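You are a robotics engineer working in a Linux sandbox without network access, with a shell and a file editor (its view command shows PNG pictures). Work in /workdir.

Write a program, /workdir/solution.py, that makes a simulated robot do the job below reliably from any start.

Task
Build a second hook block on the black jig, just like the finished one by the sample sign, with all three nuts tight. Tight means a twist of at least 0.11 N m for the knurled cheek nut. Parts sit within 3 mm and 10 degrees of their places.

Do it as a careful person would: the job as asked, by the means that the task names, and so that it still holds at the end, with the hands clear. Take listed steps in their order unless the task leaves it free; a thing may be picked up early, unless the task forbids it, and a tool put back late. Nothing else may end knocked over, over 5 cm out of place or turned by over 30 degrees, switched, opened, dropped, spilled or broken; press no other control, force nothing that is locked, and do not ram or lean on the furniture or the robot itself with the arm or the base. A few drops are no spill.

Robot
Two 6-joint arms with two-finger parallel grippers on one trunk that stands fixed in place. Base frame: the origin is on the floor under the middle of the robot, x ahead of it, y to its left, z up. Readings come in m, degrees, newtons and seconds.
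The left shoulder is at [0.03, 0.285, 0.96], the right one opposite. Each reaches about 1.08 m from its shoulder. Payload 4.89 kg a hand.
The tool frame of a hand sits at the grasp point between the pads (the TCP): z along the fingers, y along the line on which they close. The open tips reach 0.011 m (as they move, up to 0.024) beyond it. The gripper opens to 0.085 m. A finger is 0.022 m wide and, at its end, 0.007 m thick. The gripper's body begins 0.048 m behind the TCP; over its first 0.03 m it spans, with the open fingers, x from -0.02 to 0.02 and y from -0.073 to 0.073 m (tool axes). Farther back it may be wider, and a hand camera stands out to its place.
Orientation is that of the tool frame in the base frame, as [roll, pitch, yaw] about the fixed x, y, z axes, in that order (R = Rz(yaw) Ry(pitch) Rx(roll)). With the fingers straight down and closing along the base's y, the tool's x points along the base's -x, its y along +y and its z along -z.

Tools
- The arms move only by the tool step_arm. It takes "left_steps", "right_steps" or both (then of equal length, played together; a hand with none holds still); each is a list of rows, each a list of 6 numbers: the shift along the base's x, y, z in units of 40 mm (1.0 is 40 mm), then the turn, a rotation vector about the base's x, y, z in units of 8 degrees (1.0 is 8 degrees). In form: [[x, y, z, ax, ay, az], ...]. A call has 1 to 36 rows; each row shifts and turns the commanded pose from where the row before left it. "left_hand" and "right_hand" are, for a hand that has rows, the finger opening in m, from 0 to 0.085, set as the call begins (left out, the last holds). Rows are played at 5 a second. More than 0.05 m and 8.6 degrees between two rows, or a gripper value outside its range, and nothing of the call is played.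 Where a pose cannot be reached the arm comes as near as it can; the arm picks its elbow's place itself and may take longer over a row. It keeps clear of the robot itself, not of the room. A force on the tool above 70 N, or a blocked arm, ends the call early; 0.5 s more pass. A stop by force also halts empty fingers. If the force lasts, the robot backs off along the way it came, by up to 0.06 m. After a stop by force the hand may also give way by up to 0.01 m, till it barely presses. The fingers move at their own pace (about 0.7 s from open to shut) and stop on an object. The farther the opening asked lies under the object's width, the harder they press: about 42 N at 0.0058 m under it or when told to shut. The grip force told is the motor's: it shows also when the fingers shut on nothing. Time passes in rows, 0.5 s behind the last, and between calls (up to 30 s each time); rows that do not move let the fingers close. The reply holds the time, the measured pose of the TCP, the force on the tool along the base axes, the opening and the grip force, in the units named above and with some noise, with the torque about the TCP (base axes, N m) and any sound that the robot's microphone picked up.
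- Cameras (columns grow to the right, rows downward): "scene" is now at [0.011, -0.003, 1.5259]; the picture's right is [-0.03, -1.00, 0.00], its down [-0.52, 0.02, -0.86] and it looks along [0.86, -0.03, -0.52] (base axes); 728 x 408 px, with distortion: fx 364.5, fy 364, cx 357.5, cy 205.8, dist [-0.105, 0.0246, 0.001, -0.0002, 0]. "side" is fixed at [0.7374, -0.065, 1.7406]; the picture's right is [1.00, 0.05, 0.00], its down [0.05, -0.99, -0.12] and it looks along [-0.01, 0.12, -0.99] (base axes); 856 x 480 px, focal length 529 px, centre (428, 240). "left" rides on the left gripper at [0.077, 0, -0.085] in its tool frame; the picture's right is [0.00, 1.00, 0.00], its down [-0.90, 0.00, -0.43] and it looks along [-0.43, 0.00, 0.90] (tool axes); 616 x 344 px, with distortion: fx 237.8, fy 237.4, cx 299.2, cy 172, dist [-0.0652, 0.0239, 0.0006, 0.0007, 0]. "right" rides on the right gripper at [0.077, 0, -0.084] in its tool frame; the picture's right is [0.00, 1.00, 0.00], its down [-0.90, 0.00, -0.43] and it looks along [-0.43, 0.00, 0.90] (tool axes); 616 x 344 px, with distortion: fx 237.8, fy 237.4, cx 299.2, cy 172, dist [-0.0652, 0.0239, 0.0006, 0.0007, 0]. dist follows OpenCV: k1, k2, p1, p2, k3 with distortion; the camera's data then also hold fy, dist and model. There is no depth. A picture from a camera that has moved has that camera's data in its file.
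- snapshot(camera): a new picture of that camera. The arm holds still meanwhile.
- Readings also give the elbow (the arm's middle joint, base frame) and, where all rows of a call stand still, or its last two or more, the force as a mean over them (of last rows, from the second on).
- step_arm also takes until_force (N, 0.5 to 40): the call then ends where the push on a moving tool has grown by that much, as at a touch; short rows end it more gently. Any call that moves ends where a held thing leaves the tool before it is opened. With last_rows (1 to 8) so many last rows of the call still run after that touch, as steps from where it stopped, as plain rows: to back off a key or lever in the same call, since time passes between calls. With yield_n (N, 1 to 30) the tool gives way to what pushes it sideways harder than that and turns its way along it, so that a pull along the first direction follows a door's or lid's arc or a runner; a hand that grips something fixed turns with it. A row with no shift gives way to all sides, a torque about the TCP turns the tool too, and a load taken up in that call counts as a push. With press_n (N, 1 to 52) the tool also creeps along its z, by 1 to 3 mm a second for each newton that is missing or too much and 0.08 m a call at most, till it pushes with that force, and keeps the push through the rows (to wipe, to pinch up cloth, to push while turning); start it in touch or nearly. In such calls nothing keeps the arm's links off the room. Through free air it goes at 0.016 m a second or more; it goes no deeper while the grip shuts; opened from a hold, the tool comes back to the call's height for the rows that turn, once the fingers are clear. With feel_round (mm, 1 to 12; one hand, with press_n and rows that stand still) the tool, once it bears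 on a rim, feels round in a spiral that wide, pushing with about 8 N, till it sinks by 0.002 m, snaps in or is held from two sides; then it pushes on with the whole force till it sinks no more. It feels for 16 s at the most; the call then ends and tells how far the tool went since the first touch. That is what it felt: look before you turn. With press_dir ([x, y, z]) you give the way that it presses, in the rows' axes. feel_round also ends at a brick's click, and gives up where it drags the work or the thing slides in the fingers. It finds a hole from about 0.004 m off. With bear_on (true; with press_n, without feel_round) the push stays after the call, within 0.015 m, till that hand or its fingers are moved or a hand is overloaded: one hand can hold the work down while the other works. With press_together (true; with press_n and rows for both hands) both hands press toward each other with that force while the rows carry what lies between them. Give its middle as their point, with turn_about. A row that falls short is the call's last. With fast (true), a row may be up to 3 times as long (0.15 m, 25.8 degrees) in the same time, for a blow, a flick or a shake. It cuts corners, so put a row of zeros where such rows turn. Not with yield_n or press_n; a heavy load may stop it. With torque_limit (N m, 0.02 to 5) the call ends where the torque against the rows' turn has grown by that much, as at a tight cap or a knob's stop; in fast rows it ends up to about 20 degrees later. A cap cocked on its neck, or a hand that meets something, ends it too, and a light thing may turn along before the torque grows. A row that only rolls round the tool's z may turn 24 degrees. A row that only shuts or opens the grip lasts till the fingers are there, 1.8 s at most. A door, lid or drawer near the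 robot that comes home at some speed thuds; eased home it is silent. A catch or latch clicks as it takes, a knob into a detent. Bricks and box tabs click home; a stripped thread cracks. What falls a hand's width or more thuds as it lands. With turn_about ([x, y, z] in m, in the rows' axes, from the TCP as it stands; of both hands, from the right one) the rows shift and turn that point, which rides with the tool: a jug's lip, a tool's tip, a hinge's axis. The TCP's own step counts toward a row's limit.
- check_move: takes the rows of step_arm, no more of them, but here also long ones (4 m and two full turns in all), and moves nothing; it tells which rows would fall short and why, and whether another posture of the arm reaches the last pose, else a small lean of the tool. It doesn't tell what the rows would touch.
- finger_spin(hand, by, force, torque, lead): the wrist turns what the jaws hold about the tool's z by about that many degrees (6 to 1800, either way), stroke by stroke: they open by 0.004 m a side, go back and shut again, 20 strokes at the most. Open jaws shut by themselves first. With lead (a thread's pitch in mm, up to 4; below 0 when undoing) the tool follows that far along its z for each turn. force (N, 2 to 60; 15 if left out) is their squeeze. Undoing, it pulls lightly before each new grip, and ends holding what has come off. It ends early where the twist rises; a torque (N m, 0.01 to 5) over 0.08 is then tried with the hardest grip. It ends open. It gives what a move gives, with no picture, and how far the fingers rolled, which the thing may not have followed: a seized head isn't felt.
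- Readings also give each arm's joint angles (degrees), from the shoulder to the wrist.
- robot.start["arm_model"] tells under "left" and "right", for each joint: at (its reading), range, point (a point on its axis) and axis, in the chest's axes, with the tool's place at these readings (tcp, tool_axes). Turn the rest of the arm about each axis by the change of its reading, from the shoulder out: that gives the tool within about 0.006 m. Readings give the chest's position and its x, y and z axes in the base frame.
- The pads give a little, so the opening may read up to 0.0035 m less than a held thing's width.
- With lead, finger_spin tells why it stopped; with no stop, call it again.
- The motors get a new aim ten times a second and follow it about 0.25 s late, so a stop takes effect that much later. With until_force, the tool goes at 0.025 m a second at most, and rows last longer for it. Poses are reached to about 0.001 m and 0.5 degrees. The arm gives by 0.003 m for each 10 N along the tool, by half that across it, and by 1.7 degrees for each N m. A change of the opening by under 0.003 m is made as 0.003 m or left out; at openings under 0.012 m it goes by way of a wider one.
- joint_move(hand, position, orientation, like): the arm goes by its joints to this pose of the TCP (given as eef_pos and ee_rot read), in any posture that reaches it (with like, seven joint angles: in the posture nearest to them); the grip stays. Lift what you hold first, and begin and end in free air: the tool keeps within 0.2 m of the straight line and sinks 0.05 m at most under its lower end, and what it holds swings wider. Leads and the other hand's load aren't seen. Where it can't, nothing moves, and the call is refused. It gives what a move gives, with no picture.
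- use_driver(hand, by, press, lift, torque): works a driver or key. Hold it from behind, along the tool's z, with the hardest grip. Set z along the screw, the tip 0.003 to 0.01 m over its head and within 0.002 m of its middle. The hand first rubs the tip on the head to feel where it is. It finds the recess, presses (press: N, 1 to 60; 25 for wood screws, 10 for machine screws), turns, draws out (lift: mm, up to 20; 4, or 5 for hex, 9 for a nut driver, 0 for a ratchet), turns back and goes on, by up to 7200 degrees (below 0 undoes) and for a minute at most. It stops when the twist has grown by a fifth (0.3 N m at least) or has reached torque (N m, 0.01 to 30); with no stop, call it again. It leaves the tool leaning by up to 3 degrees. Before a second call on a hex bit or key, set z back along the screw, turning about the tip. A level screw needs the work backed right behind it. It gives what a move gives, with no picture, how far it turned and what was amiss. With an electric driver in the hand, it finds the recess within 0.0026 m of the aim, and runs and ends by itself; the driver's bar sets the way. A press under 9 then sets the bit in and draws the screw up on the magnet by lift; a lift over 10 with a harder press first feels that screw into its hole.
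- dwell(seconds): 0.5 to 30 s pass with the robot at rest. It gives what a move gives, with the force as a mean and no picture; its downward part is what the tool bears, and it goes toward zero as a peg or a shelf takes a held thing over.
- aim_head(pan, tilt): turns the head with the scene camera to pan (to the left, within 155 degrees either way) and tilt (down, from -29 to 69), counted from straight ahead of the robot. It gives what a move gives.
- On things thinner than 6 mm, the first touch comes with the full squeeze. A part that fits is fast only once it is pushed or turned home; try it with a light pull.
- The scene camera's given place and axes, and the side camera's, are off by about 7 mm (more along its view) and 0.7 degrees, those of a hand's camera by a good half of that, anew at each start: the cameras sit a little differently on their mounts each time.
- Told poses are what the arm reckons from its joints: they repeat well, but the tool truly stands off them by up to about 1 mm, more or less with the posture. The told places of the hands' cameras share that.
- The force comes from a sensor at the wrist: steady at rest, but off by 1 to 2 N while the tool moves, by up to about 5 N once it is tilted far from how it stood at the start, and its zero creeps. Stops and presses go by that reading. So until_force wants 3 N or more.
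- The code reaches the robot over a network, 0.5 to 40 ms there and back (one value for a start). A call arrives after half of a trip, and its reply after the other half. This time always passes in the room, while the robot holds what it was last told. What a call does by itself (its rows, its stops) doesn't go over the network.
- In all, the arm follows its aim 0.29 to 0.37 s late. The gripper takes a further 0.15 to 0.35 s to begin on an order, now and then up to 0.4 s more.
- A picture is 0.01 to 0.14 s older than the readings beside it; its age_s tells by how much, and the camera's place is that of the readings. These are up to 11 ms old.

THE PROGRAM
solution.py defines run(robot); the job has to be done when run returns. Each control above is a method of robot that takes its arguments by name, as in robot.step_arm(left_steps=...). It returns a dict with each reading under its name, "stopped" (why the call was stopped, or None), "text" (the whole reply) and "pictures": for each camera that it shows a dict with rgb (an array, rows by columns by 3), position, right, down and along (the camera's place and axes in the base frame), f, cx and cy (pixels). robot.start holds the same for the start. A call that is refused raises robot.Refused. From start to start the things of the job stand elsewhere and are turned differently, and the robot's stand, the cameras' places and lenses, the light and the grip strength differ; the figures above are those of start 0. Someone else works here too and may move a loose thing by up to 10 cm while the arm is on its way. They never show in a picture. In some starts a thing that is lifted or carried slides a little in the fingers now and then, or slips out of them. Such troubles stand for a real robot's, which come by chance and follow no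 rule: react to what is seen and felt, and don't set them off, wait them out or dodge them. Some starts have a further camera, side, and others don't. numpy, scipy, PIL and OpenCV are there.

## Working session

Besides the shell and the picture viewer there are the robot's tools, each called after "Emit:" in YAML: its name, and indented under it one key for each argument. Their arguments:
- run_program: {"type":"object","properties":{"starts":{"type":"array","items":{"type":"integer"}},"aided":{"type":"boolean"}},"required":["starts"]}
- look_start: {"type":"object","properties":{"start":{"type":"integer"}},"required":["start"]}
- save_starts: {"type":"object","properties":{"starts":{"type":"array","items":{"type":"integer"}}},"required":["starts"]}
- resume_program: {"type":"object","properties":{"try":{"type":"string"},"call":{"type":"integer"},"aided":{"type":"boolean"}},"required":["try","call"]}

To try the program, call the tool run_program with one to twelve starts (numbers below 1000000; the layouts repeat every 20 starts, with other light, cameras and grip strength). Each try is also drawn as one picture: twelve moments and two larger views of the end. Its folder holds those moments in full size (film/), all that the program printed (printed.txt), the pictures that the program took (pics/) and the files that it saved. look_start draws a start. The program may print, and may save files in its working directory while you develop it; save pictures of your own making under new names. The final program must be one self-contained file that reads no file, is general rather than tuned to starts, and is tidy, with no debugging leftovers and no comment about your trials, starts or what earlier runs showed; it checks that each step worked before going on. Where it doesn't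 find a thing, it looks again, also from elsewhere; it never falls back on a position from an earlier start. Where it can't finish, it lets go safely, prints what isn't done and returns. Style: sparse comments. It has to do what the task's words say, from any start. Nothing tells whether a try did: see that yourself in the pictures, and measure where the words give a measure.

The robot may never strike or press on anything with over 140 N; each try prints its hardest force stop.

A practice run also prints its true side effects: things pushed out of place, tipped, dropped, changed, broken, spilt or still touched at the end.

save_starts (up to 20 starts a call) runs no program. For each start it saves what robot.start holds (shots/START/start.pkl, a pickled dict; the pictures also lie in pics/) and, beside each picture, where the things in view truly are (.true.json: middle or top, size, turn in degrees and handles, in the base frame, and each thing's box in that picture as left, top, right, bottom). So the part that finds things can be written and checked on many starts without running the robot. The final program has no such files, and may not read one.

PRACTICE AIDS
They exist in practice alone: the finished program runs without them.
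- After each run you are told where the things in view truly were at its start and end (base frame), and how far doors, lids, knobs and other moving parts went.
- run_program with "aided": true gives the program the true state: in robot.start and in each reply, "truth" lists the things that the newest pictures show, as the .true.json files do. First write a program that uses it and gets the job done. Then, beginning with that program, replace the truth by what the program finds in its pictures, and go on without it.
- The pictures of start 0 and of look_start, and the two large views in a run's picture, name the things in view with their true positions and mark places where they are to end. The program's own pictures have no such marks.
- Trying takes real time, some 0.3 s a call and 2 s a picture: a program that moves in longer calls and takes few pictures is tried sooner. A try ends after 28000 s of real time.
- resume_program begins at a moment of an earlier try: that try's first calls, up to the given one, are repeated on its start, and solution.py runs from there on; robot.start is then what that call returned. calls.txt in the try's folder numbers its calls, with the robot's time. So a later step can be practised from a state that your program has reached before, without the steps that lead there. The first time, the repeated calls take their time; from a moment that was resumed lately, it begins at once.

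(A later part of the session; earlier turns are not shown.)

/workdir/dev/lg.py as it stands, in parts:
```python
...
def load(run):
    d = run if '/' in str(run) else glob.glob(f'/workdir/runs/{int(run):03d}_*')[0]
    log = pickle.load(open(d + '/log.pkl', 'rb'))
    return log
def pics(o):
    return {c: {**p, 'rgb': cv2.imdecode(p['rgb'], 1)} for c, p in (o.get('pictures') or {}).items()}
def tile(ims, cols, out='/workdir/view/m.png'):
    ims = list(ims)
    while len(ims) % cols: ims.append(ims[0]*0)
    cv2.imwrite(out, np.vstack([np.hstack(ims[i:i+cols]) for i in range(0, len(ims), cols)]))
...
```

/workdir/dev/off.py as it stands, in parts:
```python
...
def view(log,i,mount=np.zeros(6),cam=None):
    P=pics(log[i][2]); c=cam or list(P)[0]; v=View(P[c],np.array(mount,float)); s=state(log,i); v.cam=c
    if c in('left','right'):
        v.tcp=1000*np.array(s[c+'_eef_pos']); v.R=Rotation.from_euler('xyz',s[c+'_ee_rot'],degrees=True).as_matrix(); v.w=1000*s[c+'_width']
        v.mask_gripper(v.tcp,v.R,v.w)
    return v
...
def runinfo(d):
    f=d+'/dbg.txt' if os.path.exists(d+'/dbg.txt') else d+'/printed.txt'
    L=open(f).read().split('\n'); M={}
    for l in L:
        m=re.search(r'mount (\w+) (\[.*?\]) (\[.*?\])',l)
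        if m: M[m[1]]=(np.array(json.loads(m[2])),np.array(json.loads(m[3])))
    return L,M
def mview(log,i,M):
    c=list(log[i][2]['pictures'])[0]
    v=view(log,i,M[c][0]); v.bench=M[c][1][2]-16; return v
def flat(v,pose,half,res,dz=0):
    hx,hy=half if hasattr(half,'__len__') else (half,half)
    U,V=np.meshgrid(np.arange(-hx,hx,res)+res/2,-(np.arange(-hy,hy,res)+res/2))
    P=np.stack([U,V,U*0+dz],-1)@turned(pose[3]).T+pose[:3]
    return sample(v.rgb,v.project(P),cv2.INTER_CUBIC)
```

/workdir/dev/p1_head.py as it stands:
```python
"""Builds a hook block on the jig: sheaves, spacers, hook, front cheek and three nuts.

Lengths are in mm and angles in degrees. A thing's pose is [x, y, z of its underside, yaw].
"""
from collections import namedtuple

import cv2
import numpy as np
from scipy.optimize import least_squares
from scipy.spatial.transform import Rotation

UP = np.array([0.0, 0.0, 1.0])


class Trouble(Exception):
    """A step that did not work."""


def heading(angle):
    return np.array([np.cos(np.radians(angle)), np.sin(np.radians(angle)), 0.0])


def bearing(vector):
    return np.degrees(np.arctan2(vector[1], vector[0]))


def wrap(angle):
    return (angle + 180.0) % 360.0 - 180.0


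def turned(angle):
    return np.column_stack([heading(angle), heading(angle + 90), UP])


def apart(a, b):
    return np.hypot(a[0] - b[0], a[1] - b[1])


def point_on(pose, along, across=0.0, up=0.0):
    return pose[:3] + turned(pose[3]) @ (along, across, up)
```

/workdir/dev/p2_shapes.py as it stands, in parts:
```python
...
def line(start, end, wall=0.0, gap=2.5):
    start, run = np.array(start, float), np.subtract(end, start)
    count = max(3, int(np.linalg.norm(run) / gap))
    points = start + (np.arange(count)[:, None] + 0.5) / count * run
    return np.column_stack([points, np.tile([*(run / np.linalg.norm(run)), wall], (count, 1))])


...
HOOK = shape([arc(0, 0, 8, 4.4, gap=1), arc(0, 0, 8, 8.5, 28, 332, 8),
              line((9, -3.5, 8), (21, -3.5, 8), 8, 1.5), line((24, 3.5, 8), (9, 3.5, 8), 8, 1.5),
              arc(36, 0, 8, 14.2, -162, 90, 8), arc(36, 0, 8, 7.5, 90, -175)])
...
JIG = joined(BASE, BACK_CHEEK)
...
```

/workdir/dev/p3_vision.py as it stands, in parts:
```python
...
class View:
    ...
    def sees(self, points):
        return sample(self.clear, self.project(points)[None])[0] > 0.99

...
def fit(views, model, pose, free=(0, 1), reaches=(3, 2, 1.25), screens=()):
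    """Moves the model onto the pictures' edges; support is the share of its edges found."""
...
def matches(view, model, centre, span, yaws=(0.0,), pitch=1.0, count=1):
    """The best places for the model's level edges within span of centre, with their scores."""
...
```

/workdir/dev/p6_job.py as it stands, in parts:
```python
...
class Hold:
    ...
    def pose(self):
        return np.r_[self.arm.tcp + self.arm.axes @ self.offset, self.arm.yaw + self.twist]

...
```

```bash
cd /workdir; cat dev/p5_plan.py dev/p6_job.py dev/rec.py
```

```text
# ---------------------------------------------------------------- planning

Grasp = namedtuple("Grasp", "arm yaw lean")
Plan = namedtuple("Plan", "cost grasp goal turn")
FINGER_PLAY = 7.0  # a side, while the fingers go down round a part


def placed_blocks(blocks, pose):
    return [[*point_on(pose, along)[:2], pose[3], length, width, radius, pose[2] + top]
            for along, length, width, radius, top in blocks]


def clearance(points, blocks):
    """The least distance from the points to any of the placed blocks."""
    x, y, yaw, length, width, radius, top = np.array(blocks).T
    local = (points[:, :1] - x + 1j * (points[:, 1:2] - y)) * np.exp(-1j * np.radians(yaw))
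    aside = np.hypot(np.maximum(abs(local.real) - length, 0), np.maximum(abs(local.imag) - width, 0))
    return np.maximum(aside - radius, points[:, 2:] - top).min()


def hand_points(tcp, yaw, lean, opening):
    """Points on the outside of the fingers, the gripper's body and the camera."""
    half, tip = opening / 2, finger_reach(opening)
    finger = [(half, 0), (half + 7.5, 0), (half + 10, 15), (half + 14, 30), (half + 24, 38),
              (min(half + 38, 70), 52), (73, tip + 48), (35, tip + 48), (0, tip + 48)]
    points = [(x * (1 + back / 90), s * y, tip - back)
              for y, back in finger for s in (-1, 1) for x in (-11, -4, 4, 11)]
    points += [(x, y, z) for x, z in ((-42, -80), (55, -70), (80, -68), (105, -78))
               for y in (-28, -14, 0, 14, 28)]
    return tcp + np.array(points) @ tool_axes(yaw, lean).T


def tcp_for(tips, yaw, lean, opening):
    """Where the TCP is when the lowest corner of the finger tips is at the height of tips."""
    slant = np.sin(np.radians(lean))
    middle = tips + 11 * abs(slant) * UP - 12 * slant * heading(yaw)
    return middle - finger_reach(opening) * tool_axes(yaw, lean)[:, 2]


def gripping(kind, pose, yaw, lean):
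    balance = -3 if kind is FRONT_CHEEK else 0
    return tcp_for(point_on(pose, balance, up=kind.grip), yaw, lean, kind.width)


def pose_cost(arm, kind, pose, yaw, lean, blocks, safe_height):
    """How awkward it is to hold a part at pose and to lift it from there; inf if it can't be done."""
    tcp = gripping(kind, pose, yaw, lean)
    stretch, roll = arm.posture(tcp + (safe_height - pose[2]) * UP, yaw, lean)
    if stretch > MAX_STRETCH or roll > MAX_ROLL:
        return np.inf
    room = clearance(hand_points(tcp, yaw, lean, kind.width + 2 * FINGER_PLAY), blocks)
    if room < 0.5:
        return np.inf
    return roll / 40 + max(0, stretch - 770) / 6 + 2 * max(0, 7 - room)


def hand_yaws(kind, pose):
    if kind.is_round:
        return np.arange(0.0, 360.0, 15.0)
    offsets = (0,) if kind is FRONT_CHEEK else (0, -20, 20)
    return [pose[3] + flip + offset for flip in (0, 180) for offset in offsets]


def best_transfer(arms, kind, pose, goals, leans, blocks, safe_height, any_turn):
    """The least awkward way to take the part from pose to one of the goals, or None."""
    plans = []
    for arm in arms:
        for lean in leans:
            if plans and min(plan.cost for plan in plans) < abs(lean):
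                continue
            picks = [(pose_cost(arm, kind, pose, yaw, lean, blocks, safe_height), yaw)
                     for yaw in hand_yaws(kind, pose)]
            for cost, yaw in sorted(pick for pick in picks if pick[0] < np.inf)[:8]:
                for goal in goals:
                    turns = np.arange(-180.0, 180.0, 15.0) if any_turn else [goal[3] - pose[3]]
                    for turn in turns:
                        end = np.r_[goal[:3], pose[3] + turn]
                        swing = abs(arm.unwound(yaw + turn, end) - arm.unwound(yaw, pose))
                        total = cost + abs(lean) + swing / 50
                        if plans and total > plans[-1].cost:
                            continue
                        total += pose_cost(arm, kind, end, yaw + turn, lean, blocks, safe_height)
                        if total < (plans[-1].cost if plans else np.inf):
                            plans.append(Plan(total, Grasp(arm, yaw, lean), end, turn))
    return plans[-1] if plans else None


# ---------------------------------------------------------------- the job

TIGHT = 0.16


class Thing:
    def __init__(self, kind, pose):
        self.kind, self.pose = kind, np.array(pose, float)


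class Hold:
    """A part in the fingers."""

    def __init__(self, arm, thing, lean):
        self.arm, self.thing, self.lean, self.width = arm, thing, lean, arm.width
        self.offset = (thing.pose[:3] - arm.tcp) @ arm.axes
        self.twist = thing.pose[3] - arm.yaw

    def pose(self):
        return np.r_[self.arm.tcp + self.arm.axes @ self.offset, self.arm.yaw + self.twist]

    def hand_at(self, pose, up=0.0):
        """TCP, yaw and lean that bring the part to up over pose."""
        yaw = pose[3] - self.twist
        return pose[:3] + up * UP - tool_axes(yaw, self.lean) @ self.offset, yaw, self.lean


class Job:
    def __init__(self, robot):
        self.rig = Rig(robot)
        self.jig = self.sample = self.rest = self.active = None
        self.loose, self.done = [], []

    @property
    def bench(self):
        return self.jig[2] - JIG_HEIGHT

    @property
    def safe_height(self):
        return self.jig[2] + PIN_TIP + 10

    def seat_pose(self, seat):
        return np.r_[point_on(self.jig, seat.along, up=seat.height), self.jig[3]]

    def blocks(self, without=None):
        blocks = placed_blocks(JIG_BLOCKS, self.jig)
        for known, pose in ((SAMPLE_BLOCKS, self.sample), (REST_BLOCKS, self.rest)):
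            if pose is not None:
                blocks += placed_blocks(known, pose)
        for seat in self.done:
            blocks += placed_blocks(seat.kind.blocks, self.seat_pose(seat))
        for thing in self.loose:
            if thing is not without:
                blocks += placed_blocks(thing.kind.blocks, thing.pose)
        return blocks

    def rise(self, arm):
        lowest = arm.tcp[2] + finger_reach(arm.width) * arm.axes[2, 2] - 11 * abs(arm.axes[2, 0])
        if self.jig is not None and lowest < self.safe_height - 6:
            arm.move(arm.tcp + (self.safe_height - lowest) * UP, stride=20)

    def park(self, arm):
        self.rise(arm)
        arm.move((430, 380 * arm.side, 1020), 180, 0)

    def use(self, arm):
        if self.active is not arm:
            self.park(self.rig.left if arm is self.rig.right else self.rig.right)
            self.active = arm

    def travel(self, arm, tcp, yaw, lean, **options):
        self.use(arm)
        self.rise(arm)
        return arm.move(arm.drawn_in(tcp, yaw, lean), yaw, lean, **options)

    def nearest_arm(self, point):
        return min(self.rig.arms, key=lambda arm: apart(arm.foot, point))

    def calibrate(self, arm):
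        views = []
        for turn, lean, ahead in ((0, 15, 10), (-70, 0, 20), (0, 0, 60), (70, 0, 20), (0, 0, 0)):
            yaw = arm.swing(self.jig) + 180 + turn
            self.travel(arm, self.jig[:3] - ahead * heading(yaw) + 80 * UP, yaw, lean, opening=85)
            views.append(arm.look())
        poses = []
        for view in views:
            rough = matches(view, JIG, self.jig, 20, self.jig[3] + np.arange(-3.0, 4.0), 0.8)[0]
            found = fit([view], JIG, rough.pose, (0, 1, 2, 3), (4, 3, 2, 1.25))
            dbg('cal', rough.support, found.pose, found.support)
            poses.append(found.pose)
        arm.mount, self.jig = fit_mount(views, poses)
        arm.bench = self.jig[2] - JIG_HEIGHT
        dbg('mount', arm.name, arm.mount, self.jig)

    def survey(self):
        for along, across in ((280, -120), (280, 0), (95, 0), (95, -120), (-95, -120), (-95, 0), (-280, 0), (-280, -120)):
            spot = point_on(self.jig, along, across)
            arm = self.nearest_arm(spot)
            yaw = self.jig[3] - 90
            self.travel(arm, spot - 27 * heading(yaw) + 115 * UP, yaw, 0, opening=85)
            arm.look()

    def screens(self, base):
        return [(seat.along + along + x - base, 0, radius + 0.5, seat.height + (7 if radius > 12 and seat.kind.is_round else 0), seat.height + top)
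                for seat in self.done for along, length, _, radius, top in seat.kind.blocks
                for x in np.linspace(-length, length, int(length / 4) + 1)]

    def see_jig(self, view):
        if any(seat.kind is FRONT_CHEEK for seat in self.done):
            model = joined(shape(cheek_lines(STACK + PLATE)), THREADS)
            screens = [s for s in self.screens(0) if s[3] >= STACK + PLATE]
            rough = matches(view, model, self.jig, 12, self.jig[3] + np.arange(-3.0, 4.0), 0.8)[0]
            found = fit([view], model, rough.pose, (0, 1, 3), screens=screens)
        else:
            model, screens = BACK_CHEEK, self.screens(0)
            rough = matches(view, JIG, self.jig, 12, self.jig[3] + np.arange(-3.0, 4.0), 0.8)[0]
            found = fit([view], JIG, rough.pose, (0, 1, 3), screens=screens)
            found = fit([view], model, found.pose, (0, 1, 3), (2, 1.25), screens)
        dbg('jig', rough.support, found.pose, found.support, 'z', fit([view], model, found.pose, (0, 1, 2, 3), screens=screens).pose)
        self.jig = found.pose

    def pick(self, thing, grasp):
        arm, yaw, lean = grasp
        kind = thing.kind
        free = (0, 1) if kind.is_round else (0, 1, 3)
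        opening = kind.width + 2 * FINGER_PLAY
        for attempt in range(4):
            thing.pose[2] = arm.bench + (REST_HEIGHT if kind is FRONT_CHEEK else 0)
            tcp = gripping(kind, thing.pose, yaw, lean)
            lift = (self.safe_height - thing.pose[2]) * UP
            self.travel(arm, tcp + lift - 70 * heading(yaw), yaw, lean, opening=opening)
            views = [arm.look()]
            yaws = (thing.pose[3],) if kind.is_round else thing.pose[3] + np.arange(-8.0, 9.0, 2)
            rough = matches(views[0], kind.shape, thing.pose, 20, yaws, 0.7)[0]
            found = fit(views, kind.shape, rough.pose, free)
            dbg('found', kind.name, rough.support, found.pose, found.support, 'eye', (views[0].eye - found.pose[:3]) @ arm.axes)
            if found.support > 0.45 and rough.support > 0.45:
                break
            raise Trouble('not found')
        yaw += wrap(found.pose[3] - thing.pose[3])
        thing.pose = found.pose
        tcp = gripping(kind, thing.pose, yaw, lean)
        arm.move(tcp + lift, yaw, lean)
        if arm.move(tcp + 4 * UP, yaw, lean, stride=5, until_force=5):
            raise Trouble('met something')
        arm.home_in(tcp + 4 * UP, yaw, lean)
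        views.append(arm.look())
        close = fit(views[1:], kind.shape, thing.pose, free)
        dbg('close', (close.pose - thing.pose)[:3] @ arm.axes, close.support, 'both', (fit(views, kind.shape, thing.pose, free + (2,)).pose - thing.pose)[:3] @ arm.axes)
        if close.support < 0.3:
            raise Trouble('gone')
        hit = arm.sink(15, 3, 1)
        floor = arm.tcp[2] + finger_reach(arm.width) * arm.axes[2, 2] - 11 * abs(arm.axes[2, 0])
        dbg('touch', hit, floor, arm.bench)
        tcp = tcp + (floor - arm.bench) * UP
        arm.move(np.r_[arm.tcp[:2], tcp[2]])
        arm.jaws(kind.width - 8)
        view = arm.look()
        held = fit([view], kind.shape, thing.pose, free)
        across = arm.axes[:, 1]
        dbg('gripped', arm.width, 'top', (thing.pose[:3] - arm.tcp) @ arm.axes, 'held', (held.pose[:3] - arm.tcp) @ arm.axes, held.pose[3] - thing.pose[3], held.support, 'z', arm.tcp[2] - tcp[2])
        if kind.is_round:
            thing.pose[:3] += across * (across @ (0.5 * held.pose[:3] + 0.5 * arm.tcp - thing.pose[:3]))
        elif kind is RED_HOOK:
            thing.pose[:3] += across * (across @ (0.5 * held.pose[:3] + 0.5 * arm.tcp - thing.pose[:3]))
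            thing.pose[3] = held.pose[3]
        else:
            thing.pose = held.pose
        if abs(arm.width - kind.width) > 3:
            raise Trouble('bad grip')
        hold = Hold(arm, thing, lean)
        self.loose.remove(thing)
        stop = arm.move(*hold.hand_at(thing.pose, lift[2]), stride=15)
        if stop:
            raise Trouble(stop)
        return hold

    def free_spots(self):
        corners = [self.jig[:2], self.sample[:2]] + [p for p in self.known]
        hull = cv2.convexHull(np.float32(corners))
        blocks = self.blocks()
        spots = [np.r_[point_on(self.jig, along, across, -JIG_HEIGHT), self.jig[3]]
                 for along in range(-250, 251, 20) for across in range(-160, 41, 20)]
        return [s for s in spots if cv2.pointPolygonTest(hull, tuple(np.float32(s[:2])), True) > 0
                and clearance(s[None, :3] - 100 * UP, blocks) > 45]

    def plan(self, thing, seat):
        kind, blocks = thing.kind, self.blocks(thing)
        leans = (0,) if kind is CHEEK_NUT else (0, 8, -8, 16, -16)
        return best_transfer(self.rig.arms, kind, thing.pose, [self.seat_pose(seat)], leans, blocks,
                             self.safe_height, kind.is_round)

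    def stage(self, thing, seat):
        kind = thing.kind
        spots = sorted(self.free_spots(), key=lambda s: max(apart(s, arm.foot) for arm in self.rig.arms))[:3]
        leans = (0, 8, -8, 16, -16, 24, -24, 32, -32, 40, -40)
        plan = best_transfer(self.rig.arms, kind, thing.pose, spots, leans, self.blocks(thing), self.safe_height, True)
        dbg('stage', plan.cost, plan.grasp.arm.name, plan.grasp[1:], plan.goal)
        hold = self.pick(thing, plan.grasp)
        arm = hold.arm
        arm.move(*hold.hand_at(plan.goal, self.safe_height - plan.goal[2]))
        arm.look()
        arm.move(*hold.hand_at(plan.goal, 6), stride=15)
        arm.sink(10, 3, 1)
        thing.pose = np.r_[hold.pose()[:2], self.bench, hold.pose()[3]]
        arm.jaws(kind.width + 10)
        self.loose.append(thing)
        self.rise(arm)

    def put(self, hold, seat, turn):
        arm, kind = hold.arm, seat.kind
        goal = self.seat_pose(seat)
        goal[3] = turn if kind.is_round else goal[3]
        tcp, yaw, lean = hold.hand_at(goal, self.safe_height - goal[2])
        aside = 60 * heading(yaw + 90) if kind is FRONT_CHEEK else 0
        aside = aside if np.sum(aside * (arm.foot - tcp)) > 0 else -aside
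        post = np.r_[(goal[:2] + self.jig[:2]) / 2, tcp[2]] - 55 * heading(yaw) + aside
        stop = arm.move(arm.drawn_in(post, yaw, lean), yaw, lean)
        if stop:
            raise Trouble(stop)
        view = arm.look()
        free = (0, 1) if kind.is_round else (0, 1, 3)
        held = fit([view], kind.shape, hold.pose(), free)
        dbg('held', arm.width, (held.pose[:3] - arm.tcp) @ arm.axes, held.pose[3] - hold.pose()[3], held.support)
        if abs(arm.width - kind.width) > 3:
            raise Trouble('lost')
        lines = kind.shape.lines[:, :3] * (1.1, 1.1, 1)
        view.mask(np.vstack([lines, lines * (1, 1, 0)]) @ turned(held.pose[3]).T + held.pose[:3])
        self.jig[2] = arm.bench + JIG_HEIGHT
        self.see_jig(view)
        goal[:3] = self.seat_pose(seat)[:3]
        goal[3] = turn if kind.is_round else self.jig[3]
        stop = arm.move(*hold.hand_at(goal, self.safe_height - goal[2]))
        if stop:
            raise Trouble(stop)
        height = PIN_TIP + 0.5 - seat.height
        arm.move(*hold.hand_at(goal, height + 2), stride=4)
        for along, across in ((0, 0), (1.1, 0), (-1.1, 0), (0, 1.1), (0, -1.1), (2.1, 0), (-2.1, 0), (1.1, 1.1), (-1.1, -1.1), (1.1, -1.1), (-1.1, 1.1)):
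            aim = goal + np.r_[turned(arm.yaw) @ (along, -across, 0), 0]
            arm.home_in(*hold.hand_at(aim, height + 2))
            dbg('over', along, across, (hold.pose()[:3] - goal[:3]) @ arm.axes, wrap(hold.pose()[3] - goal[3]), arm.reading('wrist_force'))
            if not along and not across: arm.look()
            hit = arm.sink(height + 4, 4, 1 if height < 15 else 2)
            height = hold.pose()[2] - goal[2]
            dbg('sunk', hit, (hold.pose()[:3] - goal[:3]) @ arm.axes, arm.reading('wrist_force'))
            arm.look()
            if height < (8 if kind is CHEEK_NUT else 2.5):
                break
            arm.move(arm.tcp + 2 * UP)
        else:
            raise Trouble('short')
        if False:
            for _ in range(5):
                reply = self.rig.call('finger_spin', hand=arm.name, by=1800, lead=PITCH, torque=TIGHT)
                dbg('spun', reply['stopped'], reply['fingers rolled'], arm.tcp - goal[:3], arm.yaw, arm.lean)
                arm.look()
                if reply['stopped']:
                    break
        else:
            if seat.height == 0:
                arm.move(arm.tcp + 1.5 * UP)
            arm.jaws(kind.width + 8)
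        self.done.append(seat)
        self.rise(arm)
        view = arm.look()
        found = fit([view], kind.shape, goal, free)
        dbg('placed', found.pose - goal, found.support)

    def run(self):
        for t in self.rig.robot.start['truth']:
            if 'size' not in t: continue
            pose = np.r_[np.array(t['centre'][:2]) * 1000, t['foot_top_z'][0] * 1000, t['yaw']]
            if t['name'] == 'finished hook block': self.sample = np.r_[point_on(pose, -18, 0, 25), pose[3]]
            if t['name'] == 'red hook': pose[:3] = point_on(pose, -22)
            for kind in KINDS:
                if t['name'].endswith(kind.name): self.loose.append(Thing(kind, pose))
        if self.sample is None:
            self.sample = np.r_[point_on(np.array([528, -258, 785, -135.]) if self.loose[-1].pose[0] < 0 or abs([t for t in self.loose if t.kind is FRONT_CHEEK][0].pose[3] + 124) < 1 else np.array([805, -259, 785, -90.]), -18), 0]
            self.sample[3] = -135 if self.sample[0] < 700 else -90
        self.jig = np.r_[point_on(self.sample, -224.5, 25, -9), self.sample[3]]
        self.rest = [t for t in self.loose if t.kind is FRONT_CHEEK][0].pose.copy()
        self.known = [t.pose[:2].copy() for t in self.loose]
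        dbg([t.kind.name for t in self.loose])
        self.travel(self.rig.left, np.array([700., 0, 1020]), 180, 0)
        self.rig.left.look()
        for arm in self.rig.arms:
            self.calibrate(arm)
        self.survey()
        for seat in SEATS:
          for attempt in range(4):
            things = [t for t in self.loose if t.kind is seat.kind]
            for thing in things:
                thing.pose[2] = self.bench + (REST_HEIGHT if seat.kind is FRONT_CHEEK else 0)
            plans = [(self.plan(t, seat), t) for t in things]
            plan, thing = min(plans, key=lambda p: p[0].cost if p[0] else np.inf)
            try:
                if plan is None:
                    self.stage(thing, seat)
                    plan = self.plan(thing, seat)
                dbg('=== plan', seat.kind.name, plan.cost, plan.grasp.arm.name, plan.grasp[1:], plan.turn)
                hold = self.pick(thing, plan.grasp)
                self.put(hold, seat, plan.goal[3])
                break
            except Trouble as e:
                arm = self.active
                dbg('!!! TROUBLE', e, arm.tcp, arm.width, arm.reading('grip_force'), self.rig.state['text'][-200:])
                arm.look()
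                self.rise(arm)
                if abs(arm.width - seat.kind.width) < 3 and thing not in self.loose and 'left' not in str(e):
                    dbg('still holding'); return
                arm.jaws(85)
                yaw = arm.yaw
                self.travel(arm, np.r_[arm.tcp[:2], 900] - 30 * heading(yaw), yaw, 0)
                arm.look()
                seen = [t for t in self.rig.state['truth'] if t['name'].endswith(seat.kind.name)]
                dbg([(t['name'], t['centre'], t['size'], t['yaw']) for t in seen])
                if thing not in self.loose: self.loose.append(thing)
                others = [o.pose for o in self.loose if o is not thing and o.kind is seat.kind] + [self.seat_pose(s) for s in self.done if s.kind is seat.kind]
                seen = [t for t in seen if all(apart(1000 * np.array(t['centre']), o) > 8 for o in others)]
                if not seen: return
                t = seen[0]
                thing.pose = np.r_[np.array(t['centre'][:2]) * 1000, t['foot_top_z'][0] * 1000, t['yaw']]
                if seat.kind is RED_HOOK: thing.pose[:3] = point_on(thing.pose, -22)
          else:
            return
        self.park(self.active)


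def run(robot):
    Job(robot).run()

# ---- development recorder
import pickle as _pickle, traceback as _tb, os as _os, time as _time
class _Rec:
    def __init__(s, robot):
        s._r = robot; s.start = robot.start; s.Refused = robot.Refused; s.log = [('start', {}, s._slim(robot.start))]
    def _slim(s, o):
        o = dict(o)
        if o.get('pictures'):
            o['pictures'] = {c: {k: (cv2.imencode('.png', v)[1] if k == 'rgb' else v) for k, v in p.items()} for c, p in o['pictures'].items()}
        return o
    def __getattr__(s, name):
        f = getattr(s._r, name)
        def g(**k):
            o = f(**k); s.log.append((name, k, s._slim(o))); _N[0] = len(s.log) - 1; return o
        return g
_N = [0]
def dbg(*a):
    print(f'[{_N[0]}]', *[np.round(np.float64(x), 2).tolist() if isinstance(x, (np.ndarray, np.floating, float)) else x for x in a], file=open('dbg.txt', 'a'))
_run = run
def run(robot):
    r = _Rec(robot); t = _time.process_time()
    try:
        _run(r)
    except Exception:
        print(_tb.format_exc())
    _pickle.dump(r.log, open('log.pkl', 'wb')); print('cpu', round(_time.process_time() - t, 1))
```

```bash
cd /workdir; cat dev/off.py dev/lg.py dev/ex4.py; ls runs; ls runs/011_start3 runs/011_start3/pics | head -50; cat /tmp/f.py; ls /tmp/*.py
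```

```text
import sys; sys.path.insert(0,'/workdir/dev')
from lg import *
exec(''.join(open('/workdir/dev/'+f).read() for f in ['p1_head.py','p2_shapes.py','p3_vision.py','p4_arm.py']))
np.set_printoptions(precision=2,suppress=True,linewidth=170)
def state(log,i):
    s={}
    for n,k,o in log[:i+1]: s.update(o)
    return s
def view(log,i,mount=np.zeros(6),cam=None):
    P=pics(log[i][2]); c=cam or list(P)[0]; v=View(P[c],np.array(mount,float)); s=state(log,i); v.cam=c
    if c in('left','right'):
        v.tcp=1000*np.array(s[c+'_eef_pos']); v.R=Rotation.from_euler('xyz',s[c+'_ee_rot'],degrees=True).as_matrix(); v.w=1000*s[c+'_width']
        v.mask_gripper(v.tcp,v.R,v.w)
    return v
def overlay(v,model,pose,half=40,sc=7,screens=(),tag='',marks=True):
    pose=np.array(pose,float)
    e=find_edges(v,model,pose,1.25,screens); px=v.project(e[0]@turned(pose[3]).T+pose[:3])
    c=np.round(v.project(pose[:3]+model.lines[:,:3].mean(0)@turned(pose[3]).T)).astype(int) if len(model.lines) else px.mean(0).astype(int)
    hx,hy=half if hasattr(half,'__len__') else (half,half)
    M=np.float32([[sc,0,-sc*(c[0]-hx)],[0,sc,-sc*(c[1]-hy)]])
    im=v.rgb*(0.6+0.4*v.clear[...,None]); im=cv2.warpAffine(im,M,(int(2*hx*sc),int(2*hy*sc)),flags=cv2.INTER_CUBIC)
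    im=np.clip(im,0,255).astype(np.uint8)[:,:,::-1].copy()
    if marks:
      for p,q,s in zip(px,e[1],e[4]):
        a=((p-c+(hx,hy))*sc).round().astype(int); b=((q-c+(hx,hy))*sc).round().astype(int)
        cv2.circle(im,tuple(map(int,a)),1,(0,255,0),-1)
        if s>0.3 and sc>3: cv2.line(im,tuple(map(int,a)),tuple(map(int,b)),(255,255,0),1)
    cv2.putText(im,str(tag),(4,14),0,0.5,(0,255,255),1)
    return im
import re, json, os
def runinfo(d):
    f=d+'/dbg.txt' if os.path.exists(d+'/dbg.txt') else d+'/printed.txt'
    L=open(f).read().split('\n'); M={}
    for l in L:
        m=re.search(r'mount (\w+) (\[.*?\]) (\[.*?\])',l)
        if m: M[m[1]]=(np.array(json.loads(m[2])),np.array(json.loads(m[3])))
    return L,M
def mview(log,i,M):
    c=list(log[i][2]['pictures'])[0]
    v=view(log,i,M[c][0]); v.bench=M[c][1][2]-16; return v
def flat(v,pose,half,res,dz=0):
    hx,hy=half if hasattr(half,'__len__') else (half,half)
    U,V=np.meshgrid(np.arange(-hx,hx,res)+res/2,-(np.arange(-hy,hy,res)+res/2))
    P=np.stack([U,V,U*0+dz],-1)@turned(pose[3]).T+pose[:3]
    return sample(v.rgb,v.project(P),cv2.INTER_CUBIC)
import sys, pickle, cv2, numpy as np, glob
def load(run):
    d = run if '/' in str(run) else glob.glob(f'/workdir/runs/{int(run):03d}_*')[0]
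    log = pickle.load(open(d + '/log.pkl', 'rb'))
    return log
def pics(o):
    return {c: {**p, 'rgb': cv2.imdecode(p['rgb'], 1)} for c, p in (o.get('pictures') or {}).items()}
def tile(ims, cols, out='/workdir/view/m.png'):
    ims = list(ims)
    while len(ims) % cols: ims.append(ims[0]*0)
    cv2.imwrite(out, np.vstack([np.hstack(ims[i:i+cols]) for i in range(0, len(ims), cols)]))
if __name__ == '__main__':
    # run scale cols crop calls...
    a = sys.argv; log = load(a[1]); sc = float(a[2]); crop = None if a[4] == '-' else [int(x) for x in a[4].split(',')]
    idx = []
    for t in a[5:]:
        if ':' in t: lo, hi = map(int, t.split(':')); idx += [i for i in range(lo, min(hi+1, len(log))) if log[i][0] == 'snapshot']
        else: idx.append(int(t))
    ims = []
    for i in idx:
        im = list(pics(log[i][2]).values())[0]['rgb'][:, :, ::-1]
        if im.shape[0] != 344: im = cv2.resize(im, (616, 344))
        if crop: im = im[crop[1]:crop[3], crop[0]:crop[2]]
        im = cv2.resize(np.ascontiguousarray(im), None, fx=sc, fy=sc, interpolation=cv2.INTER_CUBIC)
        cv2.putText(im, str(i), (4, 14), 0, 0.5, (0, 255, 0), 1); ims.append(im)
    tile(ims, int(a[3]))
def run(robot):
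    rig = Rig(robot); arm = rig.right
    def show(tag):
        dbg(tag, arm.tcp, round(arm.yaw,1), arm.width, arm.reading('grip_force'), arm.reading('wrist_force'), arm.reading('wrist_torque')[2], (rig.state.get('stopped') or '')[:80], rig.state['time'])
    def roll(a, step=24, **o):
        n=int(abs(a)/step+0.999)
        return arm.play([[0,0,0,0,0,a/n/8]]*n+[STILL]*2, **o)
    def nut():
        arm.look(); dbg([(t['name'],t['centre'],t['yaw']) for t in rig.state['truth'] if t['name'] in ('knurled cheek nut','iron assembly jig','front cheek') and t['centre'][0]>0.7])
    roll(130); show('open'); nut()
    arm.jaws(0); arm.play([STILL]*3); show('shut 0')
    for k in range(8):
        roll(-4); show('fine')
    nut()
    arm.jaws(28); show('open')
    r=rig.call('finger_spin', hand='right', by=90, lead=0.8, torque=0.3, force=60); show('spin'); dbg(r['text'][-300:]); nut()
    r=rig.call('finger_spin', hand='right', by=90, lead=0.8, torque=0.14, force=60); show('spin'); dbg(r['text'][-300:]); nut()
002_start2
003_start2
004_start2
005_start2
006_start2
007_start2
008_start2
009_start2
010_start2
011_start13
011_start18
011_start3
011_start30
011_start4
011_start5
011_start7
011_start9
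012_start3
013_start3
014_start3
runs/011_start3:
calls.txt
film
film.png
log.pkl
pics
printed.txt
solution.py

runs/011_start3/pics:
000_left.json
000_left.png
000_right.json
000_right.png
000_scene.json
000_scene.png
000_side.json
000_side.png
003_left.json
003_left.png
006_left.json
006_left.png
008_left.json
008_left.png
011_left.json
011_left.png
013_left.json
013_left.png
016_left.json
016_left.png
020_right.json
020_right.png
023_right.json
023_right.png
025_right.json
025_right.png
028_right.json
028_right.png
030_right.json
030_right.png
033_right.json
033_right.png
035_right.json
035_right.png
037_right.json
037_right.png
040_right.json
040_right.png
044_left.json
044_left.png
import sys; sys.path.insert(0,'dev')
from off import *
ims=[];acc=[]
for d in sorted(glob.glob('/workdir/runs/01[01]_*')):
    log=load(d); L,M=runinfo(d)
    for l in L:
        m=re.match(r'\[(\d+)\] found hook \S+ (\[.*?\]) (\S+) eye (\[.*\])',l)
        if m:
            v=mview(log,int(m[1]),M); pose=np.array(json.loads(m[2])); p=pose.copy(); p[:3]=point_on(pose,21)
            f=flat(v,p,(33,18),1/8,8); print(d[-7:],m[4],m[3])
            acc.append(f); im=np.clip(f,0,255).astype(np.uint8)[:,:,::-1].copy()
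            for q in HOOK.lines: cv2.circle(im,(int((q[0]-21+33)*8),int((18-q[1])*8)),1,(0,255,0),-1)
            ims.append(im)
tile(ims,3)
/tmp/a.py
/tmp/b.py
/tmp/ba.py
/tmp/c.py
/tmp/d.py
/tmp/e.py
/tmp/f.py
/tmp/m.py
```

View /workdir/start0/pics/000_scene.png

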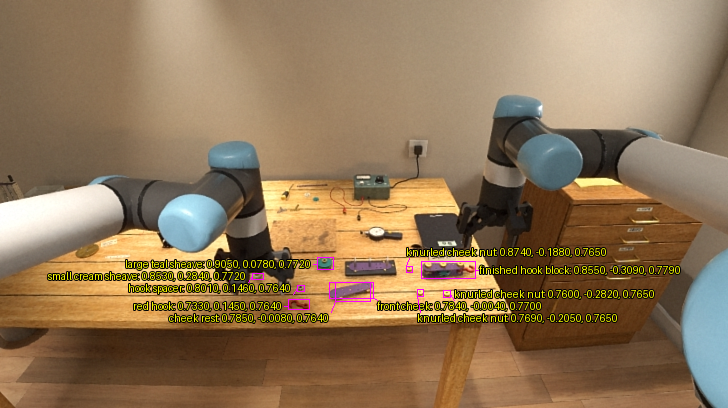

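```bash
cd /workdir; cat > /tmp/g.py <<'E'
import sys; sys.path.insert(0,'dev')
from off import *
ims=[]
for d in sorted(glob.glob('/workdir/runs/01[01]_*')):
    log=load(d)
    idx=[i for i,l in enumerate(log) if l[0]=='snapshot']
    im=list(pics(log[idx[0]][2]).values())[0]['rgb'][:,:,::-1].copy()
    cv2.putText(im,d[-7:],(4,14),0,0.5,(0,255,0),1); ims.append(im)
    print(d, idx[:20])
tile(ims,3)
E
python3 /tmp/g.py
```

```text
/workdir/runs/010_start2 [3, 5, 7, 9, 11, 14, 16, 18, 20, 22, 24, 26, 28, 30, 33, 35, 37, 39, 41, 44]
/workdir/runs/011_start13 [3, 5, 7, 9, 11, 13, 16, 18, 20, 22, 24, 26, 28, 30, 32, 35, 37, 39, 41, 43]
/workdir/runs/011_start18 [3, 5, 7, 9, 11, 13, 16, 18, 20, 22, 24, 26, 28, 30, 32, 35, 38, 41, 43, 45]
/workdir/runs/011_start3 [3, 5, 7, 9, 11, 13, 16, 18, 20, 22, 24, 26, 28, 30, 32, 35, 38, 41, 43, 46]
/workdir/runs/011_start30 [3, 5, 7, 9, 11, 13, 16, 18, 20, 22, 24, 26, 28, 30, 32, 35, 37, 39, 41, 43]
/workdir/runs/011_start4 [3, 5, 7, 9, 11, 13, 16, 18, 20, 22, 24, 26, 28, 30, 32, 35, 38, 41, 43, 46]
/workdir/runs/011_start5 [3, 5, 7, 9, 11, 13, 16, 18, 20, 22, 24, 26, 28, 30, 32, 35, 38, 41, 43, 45]
/workdir/runs/011_start7 [3, 5, 7, 9, 11, 13, 16, 18, 20, 22, 24, 26, 28, 31, 33, 35, 37, 39, 41, 43]
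/workdir/runs/011_start9 [3, 5, 7, 9, 11, 13, 16, 18, 20, 22, 24, 26, 28, 30, 33, 35, 37, 39, 41, 44]
```

View /workdir/view/m.png

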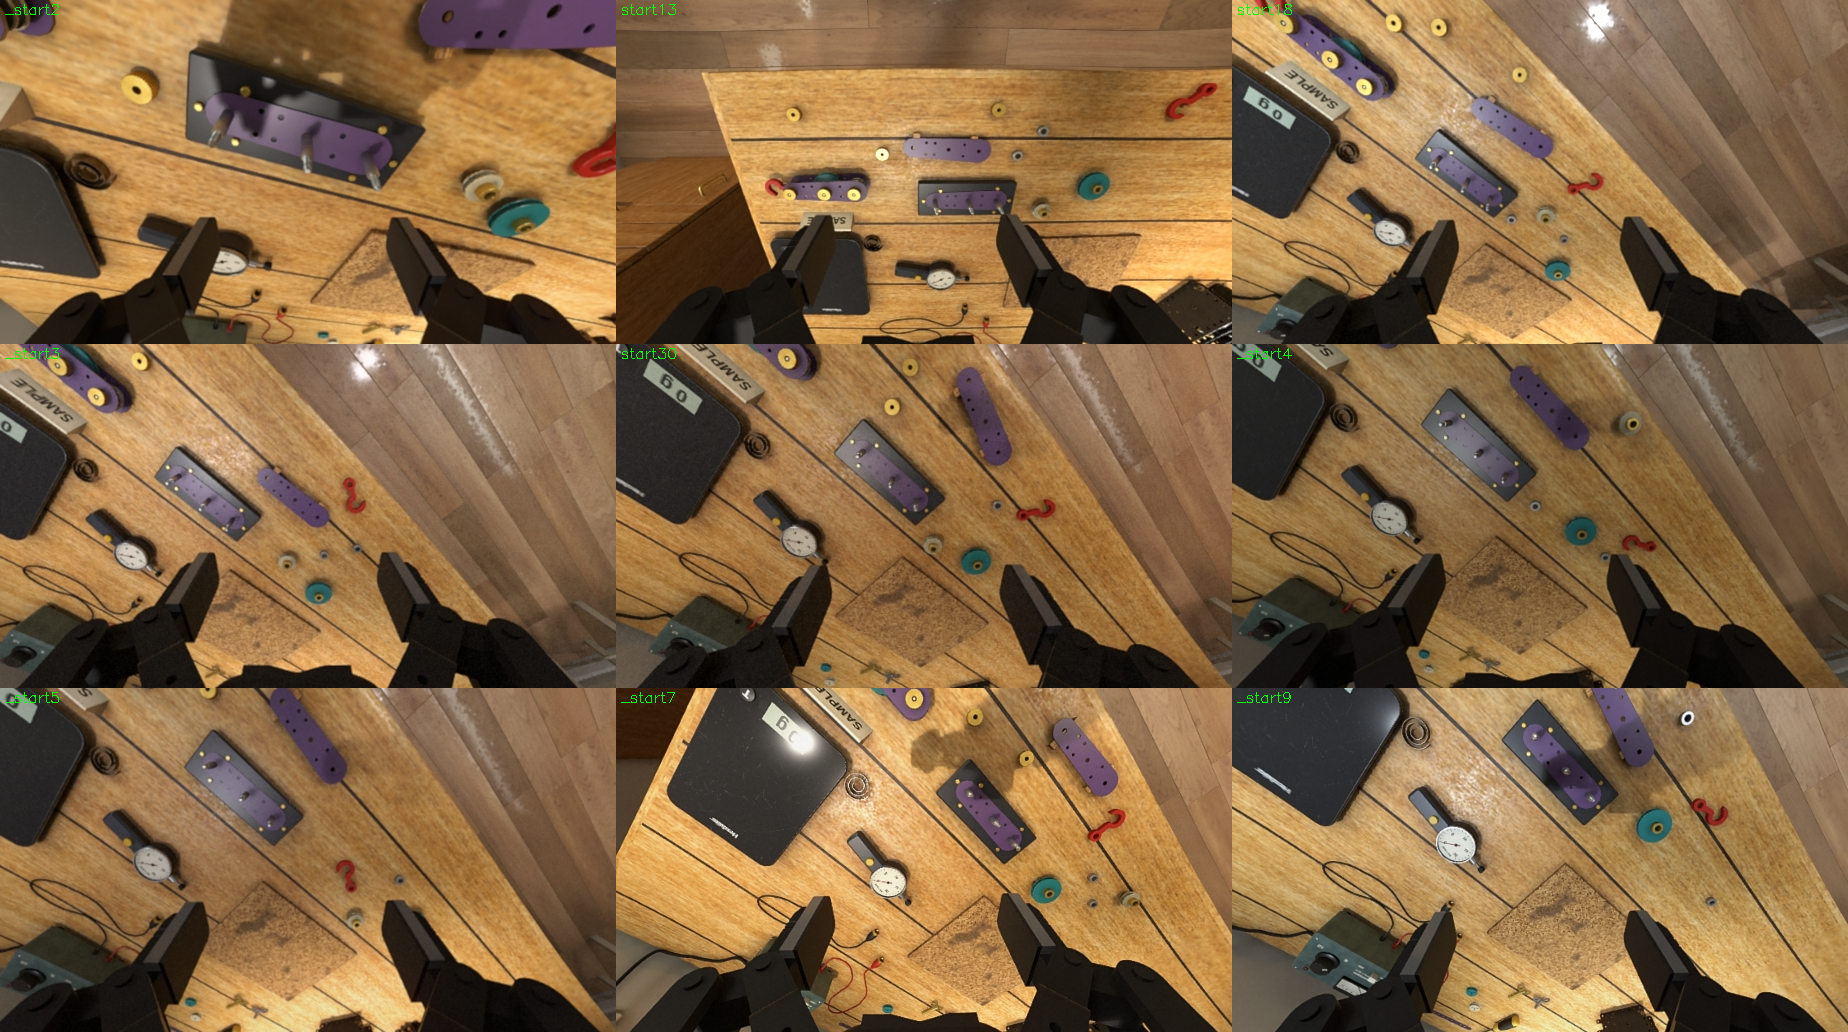

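```bash
cd /workdir; cat > /tmp/g.py <<'E'
import sys,time; sys.path.insert(0,'dev')
from off import *
for d in sorted(glob.glob('/workdir/runs/011_*')):
    log=load(d); L,M=runinfo(d)
    v=view(log,3); t=time.time()
    c=np.r_[v.eye[:2]+(80,0),776]
    F=matches(v,JIG,c,320,np.arange(0,360,4.),2.5,4)
    t1=time.time()-t
    print(d[-7:],M['left'][1],round(t1,1))
    for f in F:
        G=[]
        for flip in (0,180):
            r=matches(v,JIG,f.pose,8,f.pose[3]+flip+np.arange(-4,4.1,1),1.2)[0]
            g=fit([v],JIG,r.pose,(0,1,2,3)); G.append((r.support,g.support,g.pose))
        print('   ',f.pose,round(float(f.support),2),*[f'| {a:.2f} {b:.2f} {p}' for a,b,p in G])
E
python3 /tmp/g.py
```

```text
start13 [829.89  84.56 774.97 -89.98] 1.4
    [830.1  82.3 776.  272. ] 0.58 | 0.63 0.80 [833.65  84.11 770.36 270.77] | 0.42 0.48 [834.11  83.94 769.89 451.24]
    [ 812.6 -147.7  776.   272. ] 0.37 | 0.38 0.51 [ 809.71 -143.13  782.39  270.36] | 0.30 0.38 [ 815.94 -156.39  771.88  450.16]
    [742.6  44.8 776.  264. ] 0.37 | 0.37 0.44 [745.34  47.39 766.61 267.34] | 0.30 0.32 [742.8   43.67 772.7  439.99]
    [ 752.6 -162.7  776.   276. ] 0.33 | 0.28 0.37 [ 760.68 -164.66  761.14  270.66] | 0.28 0.36 [ 757.44 -163.02  770.71  454.52]
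start18 [ 787.79 -103.78  775.34 -134.8 ] 1.4
    [791.5 -99.  776.  224. ] 0.55 | 0.71 0.84 [ 793.89 -101.5   772.19  226.25] | 0.50 0.45 [ 793.82 -102.37  772.57  405.94]
    [ 616.5 -254.   776.   228. ] 0.38 | 0.38 0.45 [ 617.31 -246.08  785.45  226.23] | 0.31 0.32 [ 617.12 -257.36  775.    405.86]
    [ 629. -314.  776.   44.] 0.38 | 0.33 0.46 [ 627.74 -313.61  777.54   44.2 ] | 0.29 0.41 [ 634.75 -306.03  778.7   224.22]
    [711.5 -24.  776.  240. ] 0.36 | 0.36 0.46 [715.26 -26.02 767.15 235.74] | 0.25 0.33 [712.22 -22.88 776.88 415.34]
_start3 [ 752.61 -137.92  775.24 -135.5 ] 1.4
    [ 750.7 -137.6  776.   224. ] 0.57 | 0.60 0.85 [ 754.28 -140.52  767.74  225.36] | 0.45 0.51 [ 755.34 -141.    766.53  405.34]
    [750.7  -7.6 776.  232. ] 0.35 | 0.32 0.46 [755.31  -8.32 764.55 230.29] | 0.26 0.33 [748.37 -11.36 780.05 414.16]
    [ 810.7 -320.1  776.    44. ] 0.32 | 0.29 0.39 [ 803.98 -317.4   780.72   45.  ] | 0.28 0.36 [ 807.39 -317.7   774.46  222.62]
    [ 630.7 -310.1  776.    48. ] 0.3 | 0.23 0.29 [ 630.93 -306.7   779.68   50.84] | 0.22 0.33 [ 631.45 -304.6   772.74  225.11]
start30 [ 716.73  -33.16  775.21 -134.89] 1.4
    [718.1 -35.5 776.  224. ] 0.67 | 0.71 0.69 [718.27 -35.58 777.44 225.65] | 0.46 0.45 [720.02 -35.65 774.22 405.68]
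    [640.6  89.5 776.  208. ] 0.43 | 0.43 0.40 [640.78  89.72 772.57 209.04] | 0.32 0.30 [641.86  87.49 780.52 392.01]
    [665.6   9.5 776.  224. ] 0.38 | 0.32 0.39 [667.22   8.86 787.43 224.88] | 0.31 0.30 [665.61  10.77 773.49 406.84]
    [645.6 212.  776.   44. ] 0.32 | 0.27 0.26 [644.7  212.4  779.12  46.1 ] | 0.27 0.22 [644.13 213.27 776.07 223.19]
_start4 [ 681.44  -67.66  775.76 -135.03] 1.4
    [680.4 -69.7 776.  224. ] 0.58 | 0.60 0.69 [681.08 -71.31 772.32 225.33] | 0.40 0.44 [681.51 -71.47 771.91 405.77]
    [627.9  25.3 776.  228. ] 0.37 | 0.36 0.42 [629.03  25.47 767.07 226.37] | 0.23 0.23 [628.6   27.   775.17 406.04]
    [635.4 202.8 776.   44. ] 0.33 | 0.25 0.19 [635.19 202.16 778.64  45.22] | 0.24 0.20 [635.15 201.42 781.1  225.18]
    [ 735.4 -254.7  776.    44. ] 0.32 | 0.26 0.31 [ 738.51 -259.54  771.22   44.86] | 0.27 0.34 [ 739.76 -252.71  780.86  224.57]
_start5 [ 681.72  -68.85  775.52 -134.66] 1.4
    [678.5 -75.8 776.  224. ] 0.61 | 0.65 0.68 [677.96 -74.57 779.94 225.81] | 0.44 0.44 [679.01 -74.78 778.03 406.  ]
    [611.   11.7 776.  220. ] 0.39 | 0.38 0.42 [610.66  11.03 774.16 219.73] | 0.23 0.24 [609.67  10.56 777.24 395.97]
    [ 738.5 -265.8  776.    44. ] 0.33 | 0.27 0.33 [ 734.62 -275.52  772.76   45.71] | 0.26 0.32 [ 740.62 -271.55  770.78  225.9 ]
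    [656.  226.7 776.   48. ] 0.32 | 0.28 0.21 [657.44 229.37 773.61  47.26] | 0.24 0.20 [659.15 231.03 774.99 225.53]
_start7 [ 717.26  109.02  774.82 -135.15] 1.5
    [710.6 104.1 776.  224. ] 0.65 | 0.74 0.82 [713.54 106.99 768.39 225.62] | 0.48 0.50 [713.43 106.76 768.34 405.58]
    [633.1 219.1 776.   56. ] 0.37 | 0.32 0.29 [632.71 222.39 773.35  52.42] | 0.34 0.44 [632.37 233.75 760.23 229.73]
    [ 778.1 -308.4  776.   224. ] 0.35 | 0.31 0.44 [ 775.34 -305.32  778.36  226.08] | 0.29 0.43 [ 770.62 -309.83  778.64  406.18]
    [735.6 129.1 776.   44. ] 0.34 | 0.36 0.32 [731.15 124.89 769.46  45.54] | 0.37 0.40 [730.7  124.39 770.23 225.6 ]
_start9 [ 645.71   38.03  775.19 -135.01] 1.6
    [645.3  40.8 776.  224. ] 0.71 | 0.82 0.81 [645.67  41.31 778.53 225.16] | 0.51 0.50 [645.63  41.29 778.87 405.21]
    [ 827.8 -269.2  776.   232. ] 0.34 | 0.33 0.42 [ 826.63 -264.37  779.23  231.63] | 0.31 0.41 [ 827.56 -264.78  779.05  408.92]
    [ 867.8 -301.7  776.   228. ] 0.34 | 0.31 0.40 [ 867.27 -301.39  776.59  228.24] | 0.30 0.43 [ 869.1  -300.64  776.63  408.44]
    [ 697.8 -159.2  776.    40. ] 0.31 | 0.27 0.42 [ 702.15 -156.86  775.12   45.33] | 0.30 0.43 [ 702.59 -161.56  768.48  225.51]
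```

```bash
cd /workdir; cat > /tmp/f.py <<'E'
import sys; sys.path.insert(0,'dev')
from off import *
ims=[];acc=[];W=[]
for d in sorted(glob.glob('/workdir/runs/01[01]_*')):
    log=load(d); L,M=runinfo(d)
    for l in L:
        m=re.match(r'\[(\d+)\] found hook \S+ (\[.*?\]) (\S+) eye (\[.*\])',l)
        if m:
            n=int(m[1]); pose=np.array(json.loads(m[2]))
            for i in [i for i in range(26 if '011' in d else 24,n+1) if log[i][0]=='snapshot']:
                v=mview(log,i,M)
                pts=HOOK.lines[:,:3]@turned(pose[3]).T+pose[:3]
                if v.sees(pts).mean()<0.99: continue
                e=(v.eye-point_on(pose,25))@turned(pose[3])
                if np.hypot(*e[:2])>0.45*e[2]: continue
                f=fit([v],HOOK,pose,(0,1,3))
                if f.support<0.5: continue
                p=f.pose.copy(); p[:3]=point_on(f.pose,21)
                im=flat(v,p,(33,18),1/16,8); acc.append(im); print(d[-7:],i,e,round(f.support,2))
a=np.median(acc,axis=0); im=np.clip(a,0,255).astype(np.uint8)[:,:,::-1].copy()
np.save('/tmp/hookavg.npy',a)
for x in range(-10,55,5): cv2.line(im,(int((x-21+33)*16),0),(int((x-21+33)*16),8),(255,255,255),1); cv2.putText(im,str(x),(int((x-21+33)*16),22),0,0.4,(255,255,255),1)
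for y in range(-15,16,5): cv2.line(im,(0,int((18-y)*16)),(8,int((18-y)*16)),(255,255,255),1); cv2.putText(im,str(y),(10,int((18-y)*16)),0,0.4,(255,255,255),1)
for q in HOOK.lines: cv2.circle(im,(int((q[0]-21+33)*16),int((18-q[1])*16)),2,(0,255,0),-1)
cv2.imwrite('view/m.png',im)
E
python3 /tmp/f.py | tail -30
```

```text
_start2 37 [-44.34  33.66 217.54] 0.59
_start2 107 [-36.4   -4.04 172.64] 0.66
start13 41 [ 13.16 -36.03 217.89] 0.52
start13 111 [-33.66  -4.55 174.69] 0.59
start18 35 [ 24.66  73.62 215.8 ] 0.73
start18 41 [ 68.37 -56.16 217.41] 0.78
_start3 35 [-66.02 -10.76 220.57] 0.7
_start3 41 [ 83.    20.14 220.97] 0.76
_start3 122 [-37.49  -2.73 173.44] 0.7
start30 41 [ 81.85 -44.54 213.3 ] 0.77
_start4 41 [ 16.91   7.19 219.84] 0.72
_start5 41 [-55.4  -69.54 213.63] 0.74
_start7 35 [ 44.06  50.41 219.8 ] 0.74
```

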